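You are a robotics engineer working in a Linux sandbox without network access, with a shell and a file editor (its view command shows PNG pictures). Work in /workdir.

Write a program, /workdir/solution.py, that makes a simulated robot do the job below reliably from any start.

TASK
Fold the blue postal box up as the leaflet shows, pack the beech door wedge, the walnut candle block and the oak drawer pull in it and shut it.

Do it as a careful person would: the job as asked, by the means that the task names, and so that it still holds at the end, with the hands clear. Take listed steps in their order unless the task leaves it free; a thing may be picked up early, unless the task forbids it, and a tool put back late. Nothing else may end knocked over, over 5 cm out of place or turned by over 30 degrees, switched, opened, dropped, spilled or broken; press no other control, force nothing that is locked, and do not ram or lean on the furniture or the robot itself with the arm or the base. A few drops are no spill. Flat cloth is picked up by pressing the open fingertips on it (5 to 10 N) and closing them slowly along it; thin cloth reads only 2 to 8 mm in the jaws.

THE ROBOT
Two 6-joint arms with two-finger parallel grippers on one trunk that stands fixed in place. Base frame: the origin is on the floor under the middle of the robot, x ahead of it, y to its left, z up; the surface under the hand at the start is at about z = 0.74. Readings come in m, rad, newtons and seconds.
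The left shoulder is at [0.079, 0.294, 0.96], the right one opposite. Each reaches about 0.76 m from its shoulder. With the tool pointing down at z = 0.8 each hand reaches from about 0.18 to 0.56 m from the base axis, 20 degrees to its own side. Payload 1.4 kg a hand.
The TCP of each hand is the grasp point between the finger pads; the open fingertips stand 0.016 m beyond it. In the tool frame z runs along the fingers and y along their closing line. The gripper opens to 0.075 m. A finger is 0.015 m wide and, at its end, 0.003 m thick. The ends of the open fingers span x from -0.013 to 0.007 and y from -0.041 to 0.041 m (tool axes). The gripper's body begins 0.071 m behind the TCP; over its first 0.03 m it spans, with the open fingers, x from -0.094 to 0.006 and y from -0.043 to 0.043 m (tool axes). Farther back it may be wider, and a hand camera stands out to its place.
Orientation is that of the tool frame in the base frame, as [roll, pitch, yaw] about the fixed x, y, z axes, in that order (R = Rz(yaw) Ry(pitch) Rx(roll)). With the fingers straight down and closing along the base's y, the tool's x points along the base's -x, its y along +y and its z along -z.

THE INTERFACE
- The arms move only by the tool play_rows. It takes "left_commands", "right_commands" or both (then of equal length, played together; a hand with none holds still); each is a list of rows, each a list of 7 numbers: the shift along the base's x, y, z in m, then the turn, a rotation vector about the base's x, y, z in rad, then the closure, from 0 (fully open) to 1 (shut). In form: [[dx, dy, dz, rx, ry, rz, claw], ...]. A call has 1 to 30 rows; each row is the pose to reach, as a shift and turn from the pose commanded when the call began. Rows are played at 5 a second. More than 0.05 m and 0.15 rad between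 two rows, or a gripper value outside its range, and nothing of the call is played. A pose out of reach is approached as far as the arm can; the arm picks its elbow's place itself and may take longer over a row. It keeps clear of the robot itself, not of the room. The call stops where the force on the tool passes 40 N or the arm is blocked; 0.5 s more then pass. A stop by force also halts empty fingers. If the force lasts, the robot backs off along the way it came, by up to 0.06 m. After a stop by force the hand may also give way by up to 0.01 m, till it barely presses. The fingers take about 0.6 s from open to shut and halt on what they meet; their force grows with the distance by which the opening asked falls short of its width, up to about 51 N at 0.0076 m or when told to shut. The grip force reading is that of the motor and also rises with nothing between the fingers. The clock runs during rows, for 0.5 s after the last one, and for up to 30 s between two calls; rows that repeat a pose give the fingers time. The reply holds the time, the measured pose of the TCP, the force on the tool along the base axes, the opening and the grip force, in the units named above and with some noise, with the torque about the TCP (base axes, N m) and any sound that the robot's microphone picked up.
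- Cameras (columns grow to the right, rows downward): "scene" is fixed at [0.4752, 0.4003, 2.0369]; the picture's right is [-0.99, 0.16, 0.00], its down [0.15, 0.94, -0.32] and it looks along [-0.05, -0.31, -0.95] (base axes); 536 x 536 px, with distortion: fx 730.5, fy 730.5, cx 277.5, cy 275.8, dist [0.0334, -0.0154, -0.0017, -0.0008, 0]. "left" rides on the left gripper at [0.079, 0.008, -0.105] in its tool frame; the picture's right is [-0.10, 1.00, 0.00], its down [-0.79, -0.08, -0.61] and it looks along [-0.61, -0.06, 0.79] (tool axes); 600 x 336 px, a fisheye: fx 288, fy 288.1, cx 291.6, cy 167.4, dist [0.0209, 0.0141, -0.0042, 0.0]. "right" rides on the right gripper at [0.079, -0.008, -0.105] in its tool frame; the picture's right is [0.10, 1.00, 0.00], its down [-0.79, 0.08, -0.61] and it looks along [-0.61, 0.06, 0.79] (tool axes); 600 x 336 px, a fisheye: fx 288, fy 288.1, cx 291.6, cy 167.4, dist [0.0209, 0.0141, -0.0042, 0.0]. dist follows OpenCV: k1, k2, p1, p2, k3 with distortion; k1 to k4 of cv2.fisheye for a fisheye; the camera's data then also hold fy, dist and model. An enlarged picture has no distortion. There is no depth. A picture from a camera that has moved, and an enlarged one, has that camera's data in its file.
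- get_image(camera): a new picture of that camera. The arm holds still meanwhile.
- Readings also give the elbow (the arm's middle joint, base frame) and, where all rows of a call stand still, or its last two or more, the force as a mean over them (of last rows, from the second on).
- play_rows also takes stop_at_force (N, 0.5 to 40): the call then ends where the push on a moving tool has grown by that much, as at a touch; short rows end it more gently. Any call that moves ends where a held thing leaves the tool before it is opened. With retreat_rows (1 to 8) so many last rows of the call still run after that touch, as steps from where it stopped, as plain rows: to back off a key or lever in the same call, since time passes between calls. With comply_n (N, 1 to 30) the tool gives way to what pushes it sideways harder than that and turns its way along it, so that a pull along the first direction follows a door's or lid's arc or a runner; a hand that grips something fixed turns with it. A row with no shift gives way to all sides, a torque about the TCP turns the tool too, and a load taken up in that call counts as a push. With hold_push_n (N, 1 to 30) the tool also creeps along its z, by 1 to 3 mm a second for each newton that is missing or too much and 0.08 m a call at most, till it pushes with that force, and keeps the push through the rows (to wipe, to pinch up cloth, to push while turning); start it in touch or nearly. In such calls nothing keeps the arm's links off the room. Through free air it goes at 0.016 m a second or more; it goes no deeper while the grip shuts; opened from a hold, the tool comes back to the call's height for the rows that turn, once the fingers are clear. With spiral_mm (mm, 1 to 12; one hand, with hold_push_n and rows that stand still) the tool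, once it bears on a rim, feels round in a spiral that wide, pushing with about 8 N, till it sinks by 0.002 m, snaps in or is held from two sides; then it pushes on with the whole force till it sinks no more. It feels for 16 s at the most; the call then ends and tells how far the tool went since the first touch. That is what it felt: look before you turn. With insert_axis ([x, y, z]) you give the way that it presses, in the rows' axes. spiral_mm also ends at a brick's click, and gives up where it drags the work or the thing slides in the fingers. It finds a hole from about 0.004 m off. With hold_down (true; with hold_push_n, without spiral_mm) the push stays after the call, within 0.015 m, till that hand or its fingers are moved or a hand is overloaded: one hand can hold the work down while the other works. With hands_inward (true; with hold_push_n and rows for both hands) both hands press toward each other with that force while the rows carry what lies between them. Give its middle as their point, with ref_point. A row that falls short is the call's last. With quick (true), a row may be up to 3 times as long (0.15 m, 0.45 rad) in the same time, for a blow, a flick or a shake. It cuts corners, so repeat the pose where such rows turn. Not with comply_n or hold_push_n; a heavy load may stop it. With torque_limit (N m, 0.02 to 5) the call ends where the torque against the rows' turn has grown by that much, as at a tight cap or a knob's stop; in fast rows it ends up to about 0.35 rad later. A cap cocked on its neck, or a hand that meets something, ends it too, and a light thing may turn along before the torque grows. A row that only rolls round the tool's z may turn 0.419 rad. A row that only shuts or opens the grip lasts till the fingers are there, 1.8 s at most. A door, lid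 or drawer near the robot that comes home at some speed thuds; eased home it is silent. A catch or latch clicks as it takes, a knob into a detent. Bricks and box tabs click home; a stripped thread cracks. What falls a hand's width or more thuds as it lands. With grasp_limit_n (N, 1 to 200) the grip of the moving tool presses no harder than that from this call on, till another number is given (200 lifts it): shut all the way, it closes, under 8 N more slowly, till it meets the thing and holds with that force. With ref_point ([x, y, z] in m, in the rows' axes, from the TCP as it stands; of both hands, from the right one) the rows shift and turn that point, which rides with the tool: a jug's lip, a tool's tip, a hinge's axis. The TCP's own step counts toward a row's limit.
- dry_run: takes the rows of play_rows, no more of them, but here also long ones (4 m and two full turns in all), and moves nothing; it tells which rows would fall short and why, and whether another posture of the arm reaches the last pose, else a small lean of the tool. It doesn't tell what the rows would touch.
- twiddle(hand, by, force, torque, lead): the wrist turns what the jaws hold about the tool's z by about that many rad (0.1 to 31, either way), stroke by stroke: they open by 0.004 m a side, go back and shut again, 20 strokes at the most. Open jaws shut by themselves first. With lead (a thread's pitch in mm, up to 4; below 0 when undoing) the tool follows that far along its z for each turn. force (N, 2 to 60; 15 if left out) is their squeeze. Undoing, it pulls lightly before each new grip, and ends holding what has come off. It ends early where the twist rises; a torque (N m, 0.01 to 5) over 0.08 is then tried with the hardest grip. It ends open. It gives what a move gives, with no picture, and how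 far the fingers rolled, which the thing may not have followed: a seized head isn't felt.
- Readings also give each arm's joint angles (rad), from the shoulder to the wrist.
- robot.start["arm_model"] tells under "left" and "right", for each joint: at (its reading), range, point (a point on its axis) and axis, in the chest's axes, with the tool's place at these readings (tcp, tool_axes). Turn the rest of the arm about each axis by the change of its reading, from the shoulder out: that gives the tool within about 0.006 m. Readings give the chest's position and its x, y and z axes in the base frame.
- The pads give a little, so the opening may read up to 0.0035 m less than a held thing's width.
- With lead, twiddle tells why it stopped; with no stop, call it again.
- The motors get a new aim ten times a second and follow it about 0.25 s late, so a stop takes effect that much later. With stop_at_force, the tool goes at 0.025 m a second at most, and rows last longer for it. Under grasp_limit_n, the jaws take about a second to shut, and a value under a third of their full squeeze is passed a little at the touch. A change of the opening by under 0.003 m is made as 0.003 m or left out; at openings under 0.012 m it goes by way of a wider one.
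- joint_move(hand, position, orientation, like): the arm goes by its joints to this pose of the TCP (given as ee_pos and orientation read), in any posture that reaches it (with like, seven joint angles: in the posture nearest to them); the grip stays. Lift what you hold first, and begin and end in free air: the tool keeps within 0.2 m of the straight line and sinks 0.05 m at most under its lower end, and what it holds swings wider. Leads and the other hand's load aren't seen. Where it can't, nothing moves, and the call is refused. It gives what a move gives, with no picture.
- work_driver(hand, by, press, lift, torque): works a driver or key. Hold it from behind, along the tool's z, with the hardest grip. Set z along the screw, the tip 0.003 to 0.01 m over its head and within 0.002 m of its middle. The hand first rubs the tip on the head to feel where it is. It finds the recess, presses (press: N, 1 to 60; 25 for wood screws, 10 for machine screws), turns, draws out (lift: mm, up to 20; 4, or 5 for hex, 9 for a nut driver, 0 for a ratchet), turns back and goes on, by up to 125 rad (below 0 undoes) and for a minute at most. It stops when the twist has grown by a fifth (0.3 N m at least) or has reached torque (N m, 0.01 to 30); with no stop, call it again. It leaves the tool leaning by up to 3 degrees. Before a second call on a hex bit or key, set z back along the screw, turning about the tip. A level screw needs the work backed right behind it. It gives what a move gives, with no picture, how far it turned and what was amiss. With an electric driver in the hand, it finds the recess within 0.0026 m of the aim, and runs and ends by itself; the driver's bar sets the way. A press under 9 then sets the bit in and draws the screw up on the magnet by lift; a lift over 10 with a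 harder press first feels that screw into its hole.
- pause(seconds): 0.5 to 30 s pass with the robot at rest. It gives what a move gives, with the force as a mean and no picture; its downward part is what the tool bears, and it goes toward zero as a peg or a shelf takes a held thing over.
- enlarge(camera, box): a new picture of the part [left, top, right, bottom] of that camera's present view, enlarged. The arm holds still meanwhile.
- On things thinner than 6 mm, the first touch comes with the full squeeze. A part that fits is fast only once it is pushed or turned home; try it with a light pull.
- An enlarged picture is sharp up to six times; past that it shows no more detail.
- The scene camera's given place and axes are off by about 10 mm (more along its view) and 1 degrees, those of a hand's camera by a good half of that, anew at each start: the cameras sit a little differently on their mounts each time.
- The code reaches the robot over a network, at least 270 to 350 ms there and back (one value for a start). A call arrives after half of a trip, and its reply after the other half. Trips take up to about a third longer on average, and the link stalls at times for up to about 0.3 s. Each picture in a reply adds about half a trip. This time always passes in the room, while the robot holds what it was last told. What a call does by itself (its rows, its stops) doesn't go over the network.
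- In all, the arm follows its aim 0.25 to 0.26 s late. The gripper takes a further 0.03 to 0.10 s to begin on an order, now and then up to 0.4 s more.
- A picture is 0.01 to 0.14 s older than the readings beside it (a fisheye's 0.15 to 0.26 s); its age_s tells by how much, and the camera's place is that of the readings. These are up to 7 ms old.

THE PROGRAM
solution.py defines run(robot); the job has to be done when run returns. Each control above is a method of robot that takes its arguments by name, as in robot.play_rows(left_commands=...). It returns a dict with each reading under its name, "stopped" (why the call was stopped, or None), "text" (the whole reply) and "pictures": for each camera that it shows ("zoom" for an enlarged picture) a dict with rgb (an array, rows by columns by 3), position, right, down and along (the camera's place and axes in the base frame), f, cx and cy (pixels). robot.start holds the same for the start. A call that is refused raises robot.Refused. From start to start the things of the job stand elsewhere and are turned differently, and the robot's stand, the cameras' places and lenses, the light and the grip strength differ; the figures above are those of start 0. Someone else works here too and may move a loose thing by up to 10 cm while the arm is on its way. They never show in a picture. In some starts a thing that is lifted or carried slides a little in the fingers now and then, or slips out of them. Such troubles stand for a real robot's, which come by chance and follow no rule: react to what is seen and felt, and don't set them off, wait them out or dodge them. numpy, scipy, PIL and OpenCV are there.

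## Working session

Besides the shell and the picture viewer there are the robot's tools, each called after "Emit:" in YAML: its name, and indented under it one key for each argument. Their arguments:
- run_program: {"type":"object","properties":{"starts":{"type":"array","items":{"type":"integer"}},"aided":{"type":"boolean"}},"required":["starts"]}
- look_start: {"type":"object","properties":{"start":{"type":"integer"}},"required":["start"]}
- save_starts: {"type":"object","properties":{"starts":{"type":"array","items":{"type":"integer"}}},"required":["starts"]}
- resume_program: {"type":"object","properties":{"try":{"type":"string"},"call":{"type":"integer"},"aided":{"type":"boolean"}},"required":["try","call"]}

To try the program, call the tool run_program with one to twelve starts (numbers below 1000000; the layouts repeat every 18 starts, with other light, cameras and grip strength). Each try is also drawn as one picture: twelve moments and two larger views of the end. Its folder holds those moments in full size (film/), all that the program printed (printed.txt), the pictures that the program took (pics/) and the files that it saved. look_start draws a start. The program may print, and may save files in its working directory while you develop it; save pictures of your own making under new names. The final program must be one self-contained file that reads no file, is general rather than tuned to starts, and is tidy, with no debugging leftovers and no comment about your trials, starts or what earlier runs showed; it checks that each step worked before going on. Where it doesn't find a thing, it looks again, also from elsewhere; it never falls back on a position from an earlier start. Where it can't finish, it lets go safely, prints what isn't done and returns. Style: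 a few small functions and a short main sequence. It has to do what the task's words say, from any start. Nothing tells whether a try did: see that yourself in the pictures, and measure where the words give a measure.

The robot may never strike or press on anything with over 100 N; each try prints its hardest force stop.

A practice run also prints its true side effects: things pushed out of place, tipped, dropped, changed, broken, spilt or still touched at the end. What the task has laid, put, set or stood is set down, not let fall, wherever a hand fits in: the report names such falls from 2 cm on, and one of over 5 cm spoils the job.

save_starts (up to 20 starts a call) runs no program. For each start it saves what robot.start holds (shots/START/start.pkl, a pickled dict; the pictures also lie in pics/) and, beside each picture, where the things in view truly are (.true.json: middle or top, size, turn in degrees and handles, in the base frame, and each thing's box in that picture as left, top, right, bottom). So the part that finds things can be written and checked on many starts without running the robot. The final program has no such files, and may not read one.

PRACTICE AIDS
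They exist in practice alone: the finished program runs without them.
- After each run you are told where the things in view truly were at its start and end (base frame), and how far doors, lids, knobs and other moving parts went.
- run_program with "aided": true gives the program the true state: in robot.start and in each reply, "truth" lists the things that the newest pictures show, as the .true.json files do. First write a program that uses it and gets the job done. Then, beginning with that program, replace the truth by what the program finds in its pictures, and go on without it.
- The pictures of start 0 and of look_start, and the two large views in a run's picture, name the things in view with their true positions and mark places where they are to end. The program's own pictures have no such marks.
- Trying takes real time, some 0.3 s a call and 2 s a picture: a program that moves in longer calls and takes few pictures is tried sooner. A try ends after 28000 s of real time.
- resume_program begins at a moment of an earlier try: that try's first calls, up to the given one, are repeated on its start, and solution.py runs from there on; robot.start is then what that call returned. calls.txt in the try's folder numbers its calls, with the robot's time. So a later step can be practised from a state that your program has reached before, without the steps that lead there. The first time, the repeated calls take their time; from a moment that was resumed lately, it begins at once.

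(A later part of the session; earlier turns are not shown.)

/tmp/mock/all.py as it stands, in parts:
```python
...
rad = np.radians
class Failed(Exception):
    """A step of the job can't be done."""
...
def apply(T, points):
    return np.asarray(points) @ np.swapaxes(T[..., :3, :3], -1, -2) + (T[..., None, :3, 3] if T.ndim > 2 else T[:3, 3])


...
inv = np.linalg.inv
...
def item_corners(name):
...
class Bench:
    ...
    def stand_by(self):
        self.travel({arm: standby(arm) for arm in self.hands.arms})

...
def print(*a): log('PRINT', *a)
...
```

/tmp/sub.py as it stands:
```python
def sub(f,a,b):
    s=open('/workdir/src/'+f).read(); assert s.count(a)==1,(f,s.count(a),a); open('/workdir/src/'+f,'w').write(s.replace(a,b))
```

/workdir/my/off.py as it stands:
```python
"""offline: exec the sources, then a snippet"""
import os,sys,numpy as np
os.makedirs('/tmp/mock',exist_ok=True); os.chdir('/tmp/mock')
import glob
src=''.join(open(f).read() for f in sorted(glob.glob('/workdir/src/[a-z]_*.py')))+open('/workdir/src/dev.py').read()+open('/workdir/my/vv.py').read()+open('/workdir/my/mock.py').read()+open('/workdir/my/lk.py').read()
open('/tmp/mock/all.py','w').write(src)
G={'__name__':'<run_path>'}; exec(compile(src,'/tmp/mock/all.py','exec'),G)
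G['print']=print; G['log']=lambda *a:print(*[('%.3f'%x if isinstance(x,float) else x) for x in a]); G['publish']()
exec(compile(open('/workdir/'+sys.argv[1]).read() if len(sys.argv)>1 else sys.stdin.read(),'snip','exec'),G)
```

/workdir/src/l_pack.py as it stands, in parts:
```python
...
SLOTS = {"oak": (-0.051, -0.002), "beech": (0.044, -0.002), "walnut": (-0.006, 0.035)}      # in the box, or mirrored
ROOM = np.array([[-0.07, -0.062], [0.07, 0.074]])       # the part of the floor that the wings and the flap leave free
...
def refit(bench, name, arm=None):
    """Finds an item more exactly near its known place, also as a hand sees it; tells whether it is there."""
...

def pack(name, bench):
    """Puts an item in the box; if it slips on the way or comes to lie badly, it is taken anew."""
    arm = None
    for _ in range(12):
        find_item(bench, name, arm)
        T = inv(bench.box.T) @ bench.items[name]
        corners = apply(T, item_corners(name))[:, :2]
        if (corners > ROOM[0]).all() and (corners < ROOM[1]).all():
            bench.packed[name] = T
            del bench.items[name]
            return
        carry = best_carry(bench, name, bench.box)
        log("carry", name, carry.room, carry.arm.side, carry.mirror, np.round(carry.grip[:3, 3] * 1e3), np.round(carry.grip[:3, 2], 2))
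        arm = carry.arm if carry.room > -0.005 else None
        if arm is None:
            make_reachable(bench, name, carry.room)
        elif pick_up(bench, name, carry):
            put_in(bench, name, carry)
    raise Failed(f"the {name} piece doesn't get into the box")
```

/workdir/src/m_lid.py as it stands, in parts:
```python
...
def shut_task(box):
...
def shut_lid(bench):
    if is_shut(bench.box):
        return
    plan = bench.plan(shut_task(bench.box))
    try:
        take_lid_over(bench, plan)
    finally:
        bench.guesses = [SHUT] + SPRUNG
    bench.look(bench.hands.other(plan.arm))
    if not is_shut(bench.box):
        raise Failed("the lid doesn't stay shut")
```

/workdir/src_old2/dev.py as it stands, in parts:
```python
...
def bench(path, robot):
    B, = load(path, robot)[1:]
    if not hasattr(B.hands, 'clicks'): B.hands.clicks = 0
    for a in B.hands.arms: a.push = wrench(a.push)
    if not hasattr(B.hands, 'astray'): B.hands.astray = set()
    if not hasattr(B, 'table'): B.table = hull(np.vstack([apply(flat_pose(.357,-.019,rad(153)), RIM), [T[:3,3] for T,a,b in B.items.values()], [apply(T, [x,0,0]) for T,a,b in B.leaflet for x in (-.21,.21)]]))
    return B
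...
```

```bash
cd /workdir; ls -dt */ | head -5; d=$(ls -dt tries/* 2>/dev/null | head -12); for t in $d; do echo "$t $(stat -c '%w' $t | cut -c12-19) $(stat -c '%y' $t | cut -c12-19) calls=$(wc -l < $t/calls.txt 2>/dev/null) pics=$(ls $t/pics 2>/dev/null | wc -l) $(tail -1 $t/calls.txt 2>/dev/null | cut -c1-80)"; done; nproc; cat src/i_bench.py; grep -n "def fit_item" -A42 src/e_see.py; grep -n "def past_walls" -A14 src/*.py; grep -n "def spot" -A16 src/*.py; grep -n "def slide" -A32 src/*.py
```

```text
runs/
src/
my/
shots/
src_old2/
2


# ---------------------------------------------------------------- the bench

HOME = np.array([0.4, 0.0])      # where the middle of the blank is best worked on


def grown(block, by):
    return block[0], block[1] - by, block[2] + by


def item_block(name, T):
    return T, SIZES[name] * np.array([-0.5, -0.5, 0]), SIZES[name] * np.array([0.5, 0.5, 1])


class Bench:
    """The hands, and what is known of the things before them."""

    def __init__(self, robot):
        self.hands = Hands(robot)
        self.scene = np.eye(4)           # takes the scene camera's given pose to its true one
        self.box, self.guesses = Box(flat_pose(*TABLE_MIDDLE)), []      # guesses: angles that the next look may find
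        self.locked = {}                 # angles of the creases that the folded walls hold fast
        self.bends = Counter()           # how often each panel was bent all the way
        self.items, self.packed = {}, {}                                # poses on the table, and in the box
        self.leaflet, self.table, self.mirrors = [], None, [1, -1]
        self.margin = 0.03               # round all things, for as long as the arms' errors aren't known
        self.rng, self.retries = np.random.default_rng(0), 0            # retries: of the step in hand

    def things(self, but=None):
        blocks = self.leaflet + [item_block(name, T) for name, T in self.items.items() if name != but]
        return [CHEST, COLUMN] + [grown(block, self.margin) for block in blocks]

    def contents(self):
        return [item_block(name, self.box.T @ T) for name, T in self.packed.items()]

    def scene_view(self, points=None, doubt=(0.003, 0.001)):
        """The scene camera's view, enlarged round some points if they are given."""
        picture = self.hands.robot.start["pictures"]["scene"]
        size = np.array(picture["rgb"].shape[1::-1])
        if points is None:
            picture = self.hands.picture("scene")
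        else:
            pixels = project(picture, self.scene @ camera_pose(picture), points)
            half = np.clip(np.ptp(pixels, axis=0).max() / 2 + 12, 45, size.min() / 2)
            middle = np.clip((pixels.min(0) + pixels.max(0)) / 2, half, size - half)
            picture = self.hands.enlarged(np.r_[middle - half, middle + half])
        return View(picture, self.scene @ camera_pose(picture), doubt)

    def hand_view(self, arm):
        self.hands.restate(arm)
        return View(self.hands.picture(arm.side), arm.camera(), (0.0007, 0.003))

    def expect(self, name, likely, low, high):
        """Tells the next look at what angle a crease is likely to rest, and between which ones for sure."""
        self.box.angles[name] = likely
        self.guesses = [{name: angle} for angle in np.arange(max(low, 0), high, 0.002 / min(depth(name) * len(family(name)), 0.12))]

    def look(self, arm=None):
        """Finds the box's place and angles anew, above all as a hand in free air sees them; gives how far it has moved."""
        views = [self.hand_view(arm)] if arm else []
        views.append(self.scene_view(apply(self.box.T, self.box.corners())))
        box, share = track(views, self.box, self.guesses, self.locked)
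        if share < 0.45:
            views.append(self.scene_view())
            shapes = [self.box] + [self.box.folded(guess) for guess in self.guesses[len(self.guesses) // 3::len(self.guesses) // 3 + 1]]
            roughs = [find_box(views, shape, place_of(self.box.T), [0.15, 0.15, rad(48)]) for shape in shapes]
            box, share = max([(box, share)] + [track(views, rough, self.guesses, self.locked) for rough in roughs if rough],
                             key=lambda found: found[1])
        if share < 0.2:
            raise Failed("the box isn't to be seen")
        moved = np.abs(apply(inv(self.box.T) @ box.T, self.box.corners()) - self.box.corners()).max()
        self.box, self.guesses = box, []
        return moved

    def travel(self, poses, widths=None):
        """Takes hands through free air to poses, or to joint angles."""
        goals = {arm: arm.solve(T)[0] if np.ndim(T) == 2 else T for arm, T in poses.items()}
        self.hands.swing(route(self.hands.arms, goals, widths or {}, self.things(), self.box.blocks(), self.rng), widths)

    def stand_by(self):
        self.travel({arm: standby(arm) for arm in self.hands.arms})

    def let_go(self):
        """Takes both hands back from whatever they touch, and out of the way."""
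        for arm in self.hands.arms:
            if arm.tip()[2, 3] < TABLE + 0.12:
                self.hands.grip(arm, arm.width + 0.012, grasp_limit_n=200)
                with suppress(Failed):
                    self.hands.withdraw(arm, HOVER)
        self.stand_by()

    def plan_at(self, T, task):
        """The best plan for a task with the box standing at T."""
        return choose(self.hands.arms, Box(T, self.box.angles), self.things(), self.table, task)

    def free_ways(self, starts, ends, slack=0.001):
        """Whether the box can slide in a straight line from each of some places (x, y, yaw) to the other."""
        edges = apply(flat_pose(*np.linspace(starts, ends, 9).T), self.box.edges())
        clear = np.array([gaps((edges, 0.01), [grown(block, -0.01 * (X + Y))]).min(-1) for block in self.things()])
        return (clear >= np.minimum(clear[..., :1], [0] + [0.015] * 7 + [0.025]) - slack).all((0, -1))

    def places(self):
        """Where the box can slide to, what speaks against each place, and the stops on the way to each."""
        here = place_of(self.box.T)
        spots = np.r_[HOME, here[2]] + grid([0.14, 0.27, rad(72)], [0.02, 0.03, rad(12)])
        spots = spots[inside(self.table, apply(flat_pose(*spots.T), self.box.corners(["floor"]))).min(-1) > 0]
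        spots = spots[gaps((apply(flat_pose(*spots.T), self.box.corners()), 0), self.things()).min(-1) > 0.015]
        direct = self.free_ways(here, spots)
        stops, ways = spots.copy(), np.where(direct, np.linalg.norm((spots - here) * [1, 1, 0.2], axis=1), np.inf)
        for k in self.rng.permutation(np.flatnonzero(direct))[:12]:
            onward = 0.15 + ways[k] + np.linalg.norm((spots - spots[k]) * [1, 1, 0.2], axis=1)
            better = np.flatnonzero(onward < ways)
            better = better[self.free_ways(spots[k], spots[better])]
            stops[better], ways[better] = spots[k], onward[better]
        T, stops, ways = (values[ways < np.inf] for values in (flat_pose(*spots.T), flat_pose(*stops.T), ways))
        astray = np.linalg.norm(apply(T, [0.04 * Y])[:, 0, :2] - HOME, axis=1) + 0.2 * np.abs(T[:, 0, 1])
        routes = [[place] if np.allclose(stop, place) else [stop, place] for stop, place in zip(stops, T)]
        return T, 0.025 * (ways + astray - astray.min(initial=1)), routes

    def better_place(self, task, room, enough):
        """The stops on the way to a place that is worth the sliding for a task with so much room now, if there is one."""
        places, costs, routes = self.places()
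        best = min(room + 0.003, enough) - 0.02 * (room < 0), []
        hope = np.minimum(hopes(self.hands.arms, places, self.table, task.works), 0.014) - costs
        for k in np.argsort(-hope)[:50]:
            if hope[k] < best[0] + 0.002:
                break
            there = self.plan_at(places[k], task).room
            if there > room + 0.002 and min(there, 0.014) - costs[k] > best[0]:
                best = min(there, 0.014) - costs[k], routes[k]
        return best[1]

    def plan(self, task):
        """The best plan for a task, if need be after the box is slid to a better place.

        Retries by turns leave more to chance, and insist more on the handiest way of working."""
        whim, care = (0.012, 1) if self.retries % 2 else (0.001, 7 if self.retries % 4 else 1)
        task = task._replace(works=[work._replace(cost=care * work.cost + self.rng.uniform(0, whim)) for work in task.works])
        plan = self.plan_at(self.box.T, task)
        for enough in np.minimum(task.enough, [1, 0, -0.002, -0.004]):
            log("plan", task.moving[:1], plan.room, describe(plan))
            if plan.room >= enough or not (stops := self.better_place(task, plan.room, enough)):
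                break
            slide_along(self, stops)
            plan = self.plan_at(self.box.T, task)
        if plan.room < -0.006:
            raise Failed("the hands have no room")
        return plan

    def approach(self, plan, gap=0):
        """Brings the working hand to its start, and the other one over its hold or out of the way."""
        arm, other, first = plan.arm, self.hands.other(plan.arm), plan.work.strokes[0]
        aside = standby(other) if plan.hold is None else backed(self.box.T @ plan.hold, HOVER)
        self.travel({arm: self.box.T @ first.poses[0], other: aside}, {arm: first.widths[0], other: gap})
        if self.look(arm) > 0.03:
            raise Failed("the box has been moved")

    def press(self, arm, T):
        self.hands.line(arm, [raised(backed(T, 0.004), 0.005), T, T, T], 0.06, push=np.outer([0, -1, -5, -10], Z))

    def begin(self, plan):
        self.approach(plan)
        if plan.hold is not None:
            self.press(self.hands.other(plan.arm), self.box.T @ plan.hold)

    def do(self, arm, s, **options):
        """Makes a stroke; one that ends in free air is taken to its end even after a stop."""
        poses = self.box.T @ s.poses
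        reply = self.hands.line(arm, poses, s.speed, s.widths, wrench(s.pushes, self.box.T[:3, :3]), **options)
        if reply["stopped"] and not s.pushes[-1].any():
            self.hands.line(arm, [arm.tip(), poses[-1]], s.speed, s.widths[-1], **options)

    def do_both(self, strokes):
        """Takes both hands at once to the ends of their strokes."""
        self.hands.together({arm: (self.box.T @ s.poses[-1], s.widths[-1], wrench(s.pushes[-1], self.box.T[:3, :3]))
                             for arm, s in strokes.items()})

    def place(self, arm, name, side=0):
        """Where a hand's fingertips are in the frame of a crease: their middle, or the inner (-1) or outer (1) one."""
        T = inv(self.box.T @ self.box.crease(name)) @ arm.tip()
        return T[:3, 3] + side * T[:3, 1] * np.sign(T[0, 1]) * arm.width / 2 - corner_drop(T[:3, :3]) * Z

    def end(self, plan):
        """Has the holding hand let go, and looks at what has come of the work."""
        if plan.hold is not None:
            self.hands.withdraw(self.hands.other(plan.arm), HOVER)
        self.look(plan.arm)


def box_grips(bench):
    """Ways to take the box along, by a wall or by pressing on its floor: the fingertips' pose, opening and push."""
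    box, grips = bench.box, []
    turns = [upright(yaw) @ about(1, pitch) for yaw in (np.pi / 2, -np.pi / 2) for pitch in rad([0, 25, -25])]
    for wall in ("side+", "side-"):
        if box.angles[wall] > rad(70):
            grips += [(box.crease(wall) @ pose(R, arc(0.033, box.angles[wall], along)[0]), 0.028, 0, wall)
                      for R in turns for along in (0, 0.04, -0.04)]
    if not grips:
        grips = [(pose(about(2, yaw) @ R, [u, v, CARD + corner_drop(R)]), 0.06, 13, "floor")
                 for R in turns for yaw in rad([0, 45, 90, 135]) for u, v in ((0, 0), (0.04, 0), (-0.04, 0), (0, 0.04))]
    return [(T, width, press) for T, width, press, held in grips
            if gaps(hand_balls(width, box.T @ T), box.blocks(set(PANELS) - {held}) + bench.contents()).min() > 0.001]


def slide(bench, goal):
    """Slides the box to another place, unless a look shows that something has got in the way."""
    def way():
        return inv(bench.box.T) @ between(bench.box.T, goal, np.linspace(0, 1, 7))
    review(bench)
    here, works = place_of(bench.box.T), []
    if not bench.free_ways(here, here + wrap(place_of(goal) - here), 0.005):
        return
    for grip, width, press in box_grips(bench):
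        poses = np.array([raised(grip, 0.05), *(way() @ grip), raised(way()[-1] @ grip, 0.05)])
        works.append(Work([Stroke(poses, np.full(9, width), wrench(np.outer([0] + [-press] * 7 + [0], Z)), 0.08)],
                          None, None, 0.002 * abs(grip[2, 0]), (grip, width, press)))
    plan = bench.plan(Task(works, NAMES, enough=-1))
    hands, arm, (grip, width, press) = bench.hands, plan.arm, plan.work.how
    bench.begin(plan)
    poses = bench.box.T @ way() @ grip
    hands.line(arm, [raised(poses[0], 0.005), poses[0], poses[0]], 0.07, push=np.outer([0, 0.2, 1], -press * Z))
    if not press:
        hands.grip(arm, 0, grasp_limit_n=15)
    bench.box.T = goal
    hands.line(arm, poses, 0.07, push=press * (0.25 * unit(poses[-1, :3, 3] - poses[0, :3, 3] + 0.01 * Z) - Z))
    hands.grip(arm, width, grasp_limit_n=200)
    hands.withdraw(arm, 0.05)
    bench.look(arm)


def slide_along(bench, stops):
    for stop in stops:
        slide(bench, stop)
104:def fit_item(views, name, middle, span, taken=(), trust=0):
105-    """The pose within a span of some place, and off the blocks taken, at which an item matches the views best, and its match in each.
106-
107-    A pose far from that place must match better by trust."""
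108-    def score(T):
109-        moved = np.linalg.norm(apply(T, item_corners(name)) - apply(flat_pose(*middle), item_corners(name)), axis=-1).mean(-1)
110-        return sum(item_match(view, name, T) for view in views) - trust * np.tanh(moved / 0.012) ** 2
111-    step = np.array([0.006, 0.006, rad(12)])
112-    places = middle + grid(np.minimum(span, [1, 1, np.pi / {"beech": 1, "oak": 2, "walnut": 4}[name]]), step)
113-    T, _ = search(score, places[gaps((flat_pose(*places.T)[:, :3, 3], 0), taken) > 0.008], step, 3, 20)
114-    return T, [item_match(view, name, T[None])[0] for view in views]
115-
116-
117-def like_wood(name, lighter, redder, yellower):
118-    """How like an item's wood a colour is that differs so much from the bench round it, in logarithms."""
119-    if name == "walnut":
120-        return ramp(lighter, -0.25, -0.5) * ramp(redder, 0, 0.08)
121-    if name == "oak":
122-        return ramp(lighter, -0.9, -0.5) * ramp(yellower, 0.2, 0.35)
123-    return ramp(lighter, 0.08, 0.25) * ramp(yellower - 0.4 * redder, 0, 0.06) * ramp(yellower + 0.5 * redder, 0.42, 0.3)
124-
125-
126-def from_above(view, height):
127-    """Points of a level plane over the table, their lightness, redness and yellowness, and which have the bench's colour."""
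128-    x, y = np.meshgrid(*[np.arange(m - s, m + s, 0.004) for m, s in zip(TABLE_MIDDLE[:2], TABLE_SPAN + 0.06)])
129-    top = np.stack([x, y, TABLE + height + 0 * x], -1)
130-    r, g, b = (np.log(np.nan_to_num(view.read(colour, top)) + 2) for colour in view.colours)
131-    bench = (np.abs(r - g - 0.18) < 0.12) & (np.abs(g - b - 0.21) < 0.13) & (np.abs(r - 2 * g + b + 0.02) < 0.1)
132-    return top, np.stack([g, r - g, g - b], -1), np.float32(bench & (g > np.median(np.r_[g[bench], 5]) - 0.45))
133-
134-
135-def hull(points):
136-    return cv2.convexHull(np.float32(points[:, :2]))[:, 0].astype(float)
137-
138-
139-def inside(polygon, points):
140-    """How far points lie inside a convex polygon."""
141-    inward = unit(np.roll(polygon, -1, 0) - polygon)[:, ::-1] * [-1, 1]
142-    return (points[..., :2] @ inward.T - (polygon * inward).sum(1)).min(-1)
143-
144-
145-def find_table(view, known):
146-    """The outline of the table round some points that are known to be on it."""
src/e_see.py:93:def past_walls(view, box, point):
src/e_see.py-94-    """The view, with the colours of wood left out where it shows the grey robot, or panels of the box that stand before a point."""
src/e_see.py-95-    grey = cv2.morphologyEx(np.uint8(np.abs(view.hue) < 0.07), cv2.MORPH_OPEN, np.ones((5, 5)))
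src/e_see.py-96-    hidden = cv2.dilate(grey, np.ones((3, 3)))
src/e_see.py-97-    for k, T in enumerate(box.frames()):
src/e_see.py-98-        if np.prod(apply(inv(T), [point + 0.014 * Z, view.T[:3, 3]])[:, 2]) < 0:
src/e_see.py-99-            cv2.fillConvexPoly(hidden, np.int32(hull(project(view.picture, view.T, apply(T, EDGES[OWNERS == k, :3])))), 1)
src/e_see.py-100-    view.yellow[hidden > 0] = view.brown[hidden > 0] = np.nan
src/e_see.py-101-    return view
src/e_see.py-102-
src/e_see.py-103-
src/e_see.py-104-def fit_item(views, name, middle, span, taken=(), trust=0):
src/e_see.py-105-    """The pose within a span of some place, and off the blocks taken, at which an item matches the views best, and its match in each.
src/e_see.py-106-
src/e_see.py-107-    A pose far from that place must match better by trust."""
src/e_see.py:154:def spot_item(view, name, taken):
src/e_see.py-155-    """The pose of an item on the bench, off the blocks taken, or None."""
src/e_see.py-156-    top, tones, bench = from_above(view, 0.02)
src/e_see.py-157-    share = blurred(bench, 12)
src/e_see.py-158-    ground = blurred(tones * bench[..., None], 12) / (share[..., None] + 1e-6)
src/e_see.py-159-    alike = like_wood(name, *cv2.split(tones - ground)) * (tones[..., 1] + tones[..., 2] > 0.2)
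src/e_see.py-160-    likely = (blurred(alike, 3) - 1.6 * blurred(alike, 14)) * ramp(share, 0.15, 0.45) * (gaps((top, 0), taken) > 0.012)
src/e_see.py-161-    found = []
src/e_see.py-162-    for _ in range(3):
src/e_see.py-163-        spot, strength = top[np.unravel_index(likely.argmax(), likely.shape)], likely.max()
src/e_see.py-164-        likely[np.linalg.norm(top - spot, axis=-1) < 0.07] = 0
src/e_see.py-165-        T, (match,) = fit_item([view], name, spot * [1, 1, 0], [0.024, 0.024, np.pi])
src/e_see.py-166-        found.append((strength * match, T))
src/e_see.py-167-    log("item", name, np.round([f[0] for f in found], 2))
src/e_see.py-168-    score, T = max(found, key=lambda f: f[0])
src/e_see.py-169-    return T if score > 0.1 else None
src/e_see.py-170-
--
src/j_setup.py:10:def spot(bench, name, view):
src/j_setup.py-11-    """Looks for an item on the table, and closely at what seems to be it."""
src/j_setup.py-12-    T = spot_item(view, name, [item_block(*item) for item in bench.items.items()] + bench.contents())
src/j_setup.py-13-    if T is None:
src/j_setup.py-14-        return False
src/j_setup.py-15-    close = past_walls(closer(bench, view, apply(T, 2 * item_corners(name))), bench.box, T[:3, 3])
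src/j_setup.py-16-    T, (match,) = fit_item([close], name, place_of(T), [0.018, 0.018, np.pi])
src/j_setup.py-17-    log("spot", name, place_of(T), match)
src/j_setup.py-18-    if match > 0.35:
src/j_setup.py-19-        bench.items[name] = T
src/j_setup.py-20-    return match > 0.35
src/j_setup.py-21-
src/j_setup.py-22-
src/j_setup.py:23:def spot_again(bench, name):
src/j_setup.py-24-    """Looks for an item round about where it was thought to be."""
src/j_setup.py-25-    T = bench.items.pop(name)
src/j_setup.py-26-    if not spot(bench, name, bench.scene_view()) or np.linalg.norm((bench.items[name] - T)[:3, 3]) > 0.13:
src/j_setup.py-27-        bench.items[name] = T
src/j_setup.py-28-
src/j_setup.py-29-
src/j_setup.py-30-def review(bench):
src/j_setup.py-31-    """Looks whether the items on the table still lie where they did."""
src/j_setup.py-32-    bench.stand_by()
src/j_setup.py-33-    for name in list(bench.items):
src/j_setup.py-34-        if not refit(bench, name):
src/j_setup.py-35-            spot_again(bench, name)
src/j_setup.py-36-
src/j_setup.py-37-
src/j_setup.py-38-def survey(bench):
src/j_setup.py-39-    """Finds the blank, the leaflet and the items, with the arms out of the way."""
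src/dev.py:117:def slide(B, goal):
src/dev.py-118-    log('SLIDE from', place_of(B.box.T) * [1, 1, 57.3], 'to', place_of(goal) * [1, 1, 57.3]); _DEV['slides'] = _DEV.get('slides', 0) + 1
src/dev.py-119-    _slide(B, goal); log('slid', place_of(inv(goal) @ B.box.T) * [1e3, 1e3, 57.3])
src/dev.py-120-Bench.do, Bench.do_both, Bench.look = do_, both_, look_
src/dev.py-121-_print = print
src/dev.py-122-def print(*a): log('PRINT', *a)
src/dev.py-123-def steps(B, first, last=99):
src/dev.py-124-    for k, (what, step) in list(enumerate(STEPS))[first:last + 1]:
src/dev.py-125-        log('STEP', k, what); _DEV['step_t'] = _DEV['t']
src/dev.py-126-        if not attempt(B, step): log('FAILED', what); return False
src/dev.py-127-        if k == 0 and 'blue postal box' in _DEV['truth']:
src/dev.py-128-            _DEV['G'] = B.box.T @ inv(true_box().T); log('G', place_of(inv(true_box().T) @ B.box.T) * [1e3, 1e3, 57.3], {n: np.round(place_of(inv(true_items().get(n, T)) @ T) * [1e3, 1e3, 57.3]) for n, T in B.items.items()})
src/dev.py-129-        keep(str(k), B)
src/dev.py-130-    if last > 10: B.let_go(); B.hands.picture('scene'); log('DONE', tr(1))
src/dev.py-131-    return True
src/dev.py-132-def auto(robot, more=99, last=99):
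src/dev.py-133-    import glob, re
src/dev.py-134-    if robot.start['t'] < 1: return steps(Bench(Spy(robot)), 0, min(more - 1, last))
src/dev.py-135-    for f in sorted(glob.glob('/workdir/runs/*/log.txt'))[::-1]:
src/dev.py-136-        for t, k in re.findall(r' (\d+)s\] CHECKPOINT (\d+)', open(f).read()):
src/dev.py-137-            if abs(int(t) - robot.start['t']) < 3:
src/dev.py-138-                path = f.replace('log.txt', 'ck_%s.pkl' % k); B = _U(open(path, 'rb')).load()[1]
src/dev.py-139-                if all(np.abs(np.array(robot.start[a.side + '_joint angles'])[JOINTS] - a.q).max() < .01 for a in B.hands.arms):
src/dev.py-140-                    B = load(path, robot); log('RESUMED', path); return steps(B, int(k) + 1, min(int(k) + more, last))
src/dev.py-141-    log('no checkpoint')
src/dev.py-142-def run(robot):
src/dev.py-143-    publish()
src/dev.py-144-    try: main(robot)
src/dev.py-145-    except Exception: log(traceback.format_exc()); _print(traceback.format_exc()[-400:])
src/dev.py-146-def why(arm, T, width, push, things, panels):
src/dev.py-147-    q, margin = arm.solve(T); aim = q + arm.strain(q, push)
src/dev.py-148-    balls, aimed = arm_balls(arm, q, width), arm_balls(arm, aim, width)
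src/dev.py-149-    lim = np.minimum(q - arm.range[:, 0], arm.range[:, 1] - q)
--
src/i_bench.py:206:def slide(bench, goal):
src/i_bench.py-207-    """Slides the box to another place, unless a look shows that something has got in the way."""
src/i_bench.py-208-    def way():
src/i_bench.py-209-        return inv(bench.box.T) @ between(bench.box.T, goal, np.linspace(0, 1, 7))
src/i_bench.py-210-    review(bench)
src/i_bench.py-211-    here, works = place_of(bench.box.T), []
src/i_bench.py-212-    if not bench.free_ways(here, here + wrap(place_of(goal) - here), 0.005):
src/i_bench.py-213-        return
src/i_bench.py-214-    for grip, width, press in box_grips(bench):
src/i_bench.py-215-        poses = np.array([raised(grip, 0.05), *(way() @ grip), raised(way()[-1] @ grip, 0.05)])
src/i_bench.py-216-        works.append(Work([Stroke(poses, np.full(9, width), wrench(np.outer([0] + [-press] * 7 + [0], Z)), 0.08)],
src/i_bench.py-217-                          None, None, 0.002 * abs(grip[2, 0]), (grip, width, press)))
src/i_bench.py-218-    plan = bench.plan(Task(works, NAMES, enough=-1))
src/i_bench.py-219-    hands, arm, (grip, width, press) = bench.hands, plan.arm, plan.work.how
src/i_bench.py-220-    bench.begin(plan)
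src/i_bench.py-221-    poses = bench.box.T @ way() @ grip
src/i_bench.py-222-    hands.line(arm, [raised(poses[0], 0.005), poses[0], poses[0]], 0.07, push=np.outer([0, 0.2, 1], -press * Z))
src/i_bench.py-223-    if not press:
src/i_bench.py-224-        hands.grip(arm, 0, grasp_limit_n=15)
src/i_bench.py-225-    bench.box.T = goal
src/i_bench.py-226-    hands.line(arm, poses, 0.07, push=press * (0.25 * unit(poses[-1, :3, 3] - poses[0, :3, 3] + 0.01 * Z) - Z))
src/i_bench.py-227-    hands.grip(arm, width, grasp_limit_n=200)
src/i_bench.py-228-    hands.withdraw(arm, 0.05)
src/i_bench.py-229-    bench.look(arm)
src/i_bench.py-230-
src/i_bench.py-231-
src/i_bench.py:232:def slide_along(bench, stops):
src/i_bench.py-233-    for stop in stops:
src/i_bench.py-234-        slide(bench, stop)
```

```bash
cd /workdir; PYTHONPATH=my python3 - <<'E'
from sub import sub
sub('l_pack.py', '''def pack(name, bench):
''', '''def lies_clear(bench, name, slack=0.0):
    """Whether an item lies in the box, where neither the flap nor a wing will meet it."""
    corners = apply(inv(bench.box.T) @ bench.items[name], item_corners(name))[:, :2]
    return (corners > ROOM[0] - slack).all() and (corners < ROOM[1] + slack).all()


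def pack(name, bench):
''')
sub('l_pack.py', '''        T = inv(bench.box.T) @ bench.items[name]
        corners = apply(T, item_corners(name))[:, :2]
        if (corners > ROOM[0]).all() and (corners < ROOM[1]).all():
            bench.packed[name] = T
            del bench.items[name]
            return
''', '''        if lies_clear(bench, name):
            bench.packed[name] = inv(bench.box.T) @ bench.items.pop(name)
            return
''')
sub('l_pack.py', '''    raise Failed(f"the {name} piece doesn't get into the box")
''', '''    raise Failed(f"the {name} piece doesn't get into the box")


def repack(bench):
    """Packs anew what a look into the box shows to have shifted into the lid's way; tells whether anything had."""
    bench.stand_by()
    for name in list(bench.packed):
        bench.items[name] = bench.box.T @ bench.packed[name]
        if refit(bench, name) and not lies_clear(bench, name, 0.005):
            print(f"the {name} piece has shifted in the box")
            del bench.packed[name]
        else:
            del bench.items[name]
    astray = [name for name in SLOTS if name not in bench.packed]
    for name in astray:
        pack(name, bench)
    return bool(astray)
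''')
sub('m_lid.py', '''    plan = bench.plan(shut_task(bench.box))
    try:
''', '''    plan = bench.plan(shut_task(bench.box))
    if bench.box.angles["back"] + bench.box.angles["lid"] < rad(90) and repack(bench):
        plan = bench.plan(shut_task(bench.box))
    try:
''')
E
python3 my/final.py | tail -3; (timeout 70 python3 my/off.py my/m2.py 3 > /tmp/mock.txt 2>&1 &) ; 
for t in $(ls -d runs/087*); do echo "$t $(ls $t | tr '\n' ' ' | cut -c1-60) first=$(stat -c '%y' $t/pics/* | sort | head -1 | cut -c12-19) last=$(stat -c '%y' $t/pics/* | sort | tail -1 | cut -c12-19) pics=$(ls $t/pics | wc -l) $(tail -1 $t/calls.txt | cut -c1-50)"; done
grep -n "^SIZES" -A2 src/*.py; grep -n '"floor"' src/d_box.py | head -3; cat my/m2.py | head -50
for f in $(grep -l "DONE" runs/08*/log.txt runs/07*/log.txt | tail -14); do echo == $f; grep -B5 "DONE" $f | grep -i look | tail -1 | cut -c1-330; done
```

```text
unused globals ['run']
unused def run
2544 lines; longest 140 over 140: 0
runs/087_start1000 calls.txt film film.png pics printed.txt solution.py  first=00:00:00 last=00:00:00 pics=398 501 1143.4 s play_rows
runs/087_start1001 calls.txt film film.png pics printed.txt solution.py  first=00:00:00 last=00:00:00 pics=506 635 1464.8 s play_rows
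runs/087_start1002 calls.txt film film.png pics printed.txt solution.py  first=00:00:00 last=00:00:00 pics=468 610 1324.8 s play_rows
runs/087_start1003 calls.txt film film.png pics printed.txt solution.py  first=00:00:00 last=00:00:00 pics=492 644 1497.3 s play_rows
runs/087_start1004 calls.txt film film.png pics printed.txt solution.py  first=00:00:00 last=00:00:00 pics=518 655 1431.7 s play_rows
runs/087_start1005 calls.txt film film.png pics printed.txt solution.py  first=00:00:00 last=00:00:00 pics=464 569 1302.0 s play_rows
runs/087_start1006 calls.txt film film.png pics printed.txt solution.py  first=00:00:00 last=00:00:00 pics=418 537 1176.5 s play_rows
runs/087_start1007 calls.txt film film.png pics printed.txt solution.py  first=00:00:00 last=00:00:00 pics=532 663 1434.7 s play_rows
runs/087_start1008 calls.txt film film.png pics printed.txt solution.py  first=00:00:00 last=00:00:00 pics=368 496 1130.6 s play_rows
runs/087_start1009 calls.txt film film.png pics printed.txt solution.py  first=00:00:00 last=00:00:00 pics=360 728 1533.4 s play_rows
src/e_see.py:60:SIZES = {"beech": (0.1, 0.032, 0.028), "walnut": (0.054, 0.054, 0.028), "oak": (0.1, 0.022, 0.028)}
src/e_see.py-61-CUBE = np.array([[x, y, z] for x in (-0.5, 0.5) for y in (-0.5, 0.5) for z in (0, 1)])
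src/e_see.py-62-CUBE_EDGES = np.array([(a, a + d) for a in range(8) for d in (1, 2, 4) if not a & d])
14:        "floor": (None, (0, 0), (0, 1), mirrored([(86.5, -81.5), (86.5, 81.5)])),
15:        "front": ("floor", (0, -81.5), (0, -1), mirrored([(88, -132.3), (88, -81.5)])),
18:        "back": ("floor", (0, 81.5), (0, 1), mirrored([(86.4, 81.5), (86.4, 132.5)])),
import sys
mock_mode(); lg=log
for i in map(int,sys.argv[2:]):
    log=lambda *a:None
    B=mock_bench(i); p=place_of(B.box.T)*[100,100,57.3]
    print(i,'(%.0f,%.0f,%.0f)'%tuple(p),rehearse(B),flush=True)
== runs/070_start24/log.txt
[553 1228s] look share 0.54 1.4s moved 5 err 0.7 1.6 -0.2 lid:-3 backE+:+3 wing-:-3 | 
== runs/070_start29/log.txt
[590 1333s] look share 0.71 1.2s moved 3 err 1.6 2.2 0.0 lid:-4 backE+:+4 | 
== runs/070_start32/log.txt
[565 1266s] look share 0.61 1.2s moved 7 err -2.1 0.6 -0.2 backE+:+3 | 
== runs/070_start34/log.txt
[529 1135s] look share 0.68 1.2s moved 5 err -0.7 1.2 -0.1 backE+:+4 backE-:+4 | 
== runs/070_start35/log.txt
[565 1198s] look share 0.64 1.3s moved 4 err -1.2 1.3 -0.2 backE+:+3 backE-:+3 | 
== runs/070_start40/log.txt
[571 1236s] look share 0.66 1.3s moved 5 err -0.2 2.3 0.0 wing-:-3 | 
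== runs/076_start19/log.txt
[579 1254s] look share 0.62 1.3s moved 6 err 0.7 2.2 0.2  | 
== runs/076_start23/log.txt
[538 1132s] look share 0.51 1.4s moved 8 err 0.8 0.9 -0.0 lid:-4 wing-:-3 backE-:+4 | 
== runs/076_start25/log.txt
[504 1129s] look share 0.53 1.4s moved 6 err 1.3 2.7 -0.1 lid:-3 backE+:-3 | 
== runs/076_start26/log.txt
[583 1258s] look share 0.74 1.4s moved 1 err -1.2 1.3 0.2 backE-:+4 | 
== runs/076_start27/log.txt
[661 1430s] look share 0.70 1.3s moved 2 err 0.7 1.5 0.2 lid:-4 backE+:+3 backE-:+4 | 
== runs/076_start28/log.txt
[595 1374s] look share 0.64 1.3s moved 1 err -2.5 3.3 0.1 backE-:-3 | 
== runs/076_start33/log.txt
[499 1121s] look share 0.56 1.4s moved 7 err 0.1 2.4 -0.0 backE+:+3 | 
== runs/076_start36/log.txt
[568 1255s] look share 0.61 1.3s moved 6 err -0.3 1.3 0.2 lid:-3 backE+:+4 wing-:+3 backE-:+6 | 
```

```bash
cd /workdir; for i in $(seq 20); do pgrep -f my/off.py >/dev/null || break; [ -s /tmp/mock.txt ] && break; sleep 1; done; tail -5 /tmp/mock.txt | cut -c1-400; diff /tmp/solution_086.py solution.py; cp solution.py /tmp/solution_088.py
```

```text
3 (44,-1,124) | 19 11 | 18 17 -6 S(42,0,160) 15 -1000 S(40,-3,-176) 19 | 8 | 19 | 20 -2 S(44,0,172) 13 4 S(42,0,160) 17 | -8 S(44,0,172) 15 | o9 | b-19 D-16 b3 | w2 | 18 t=785 calls=256 cpu=29
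2243a2244,2249
> def lies_clear(bench, name, slack=0.0):
>     """Whether an item lies in the box, where neither the flap nor a wing will meet it."""
>     corners = apply(inv(bench.box.T) @ bench.items[name], item_corners(name))[:, :2]
>     return (corners > ROOM[0] - slack).all() and (corners < ROOM[1] + slack).all()
> 
> 
2249,2253c2255,2256
<         T = inv(bench.box.T) @ bench.items[name]
<         corners = apply(T, item_corners(name))[:, :2]
<         if (corners > ROOM[0]).all() and (corners < ROOM[1]).all():
<             bench.packed[name] = T
<             del bench.items[name]
---
>         if lies_clear(bench, name):
>             bench.packed[name] = inv(bench.box.T) @ bench.items.pop(name)
2263a2267,2282
> def repack(bench):
>     """Packs anew what a look into the box shows to have shifted into the lid's way; tells whether anything had."""
>     bench.stand_by()
>     for name in list(bench.packed):
>         bench.items[name] = bench.box.T @ bench.packed[name]
>         if refit(bench, name) and not lies_clear(bench, name, 0.005):
>             print(f"the {name} piece has shifted in the box")
>             del bench.packed[name]
>         else:
>             del bench.items[name]
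>     astray = [name for name in SLOTS if name not in bench.packed]
>     for name in astray:
>         pack(name, bench)
>     return bool(astray)
> 
> 
2474a2494,2495
>     if bench.box.angles["back"] + bench.box.angles["lid"] < rad(90) and repack(bench):
>         plan = bench.plan(shut_task(bench.box))
```

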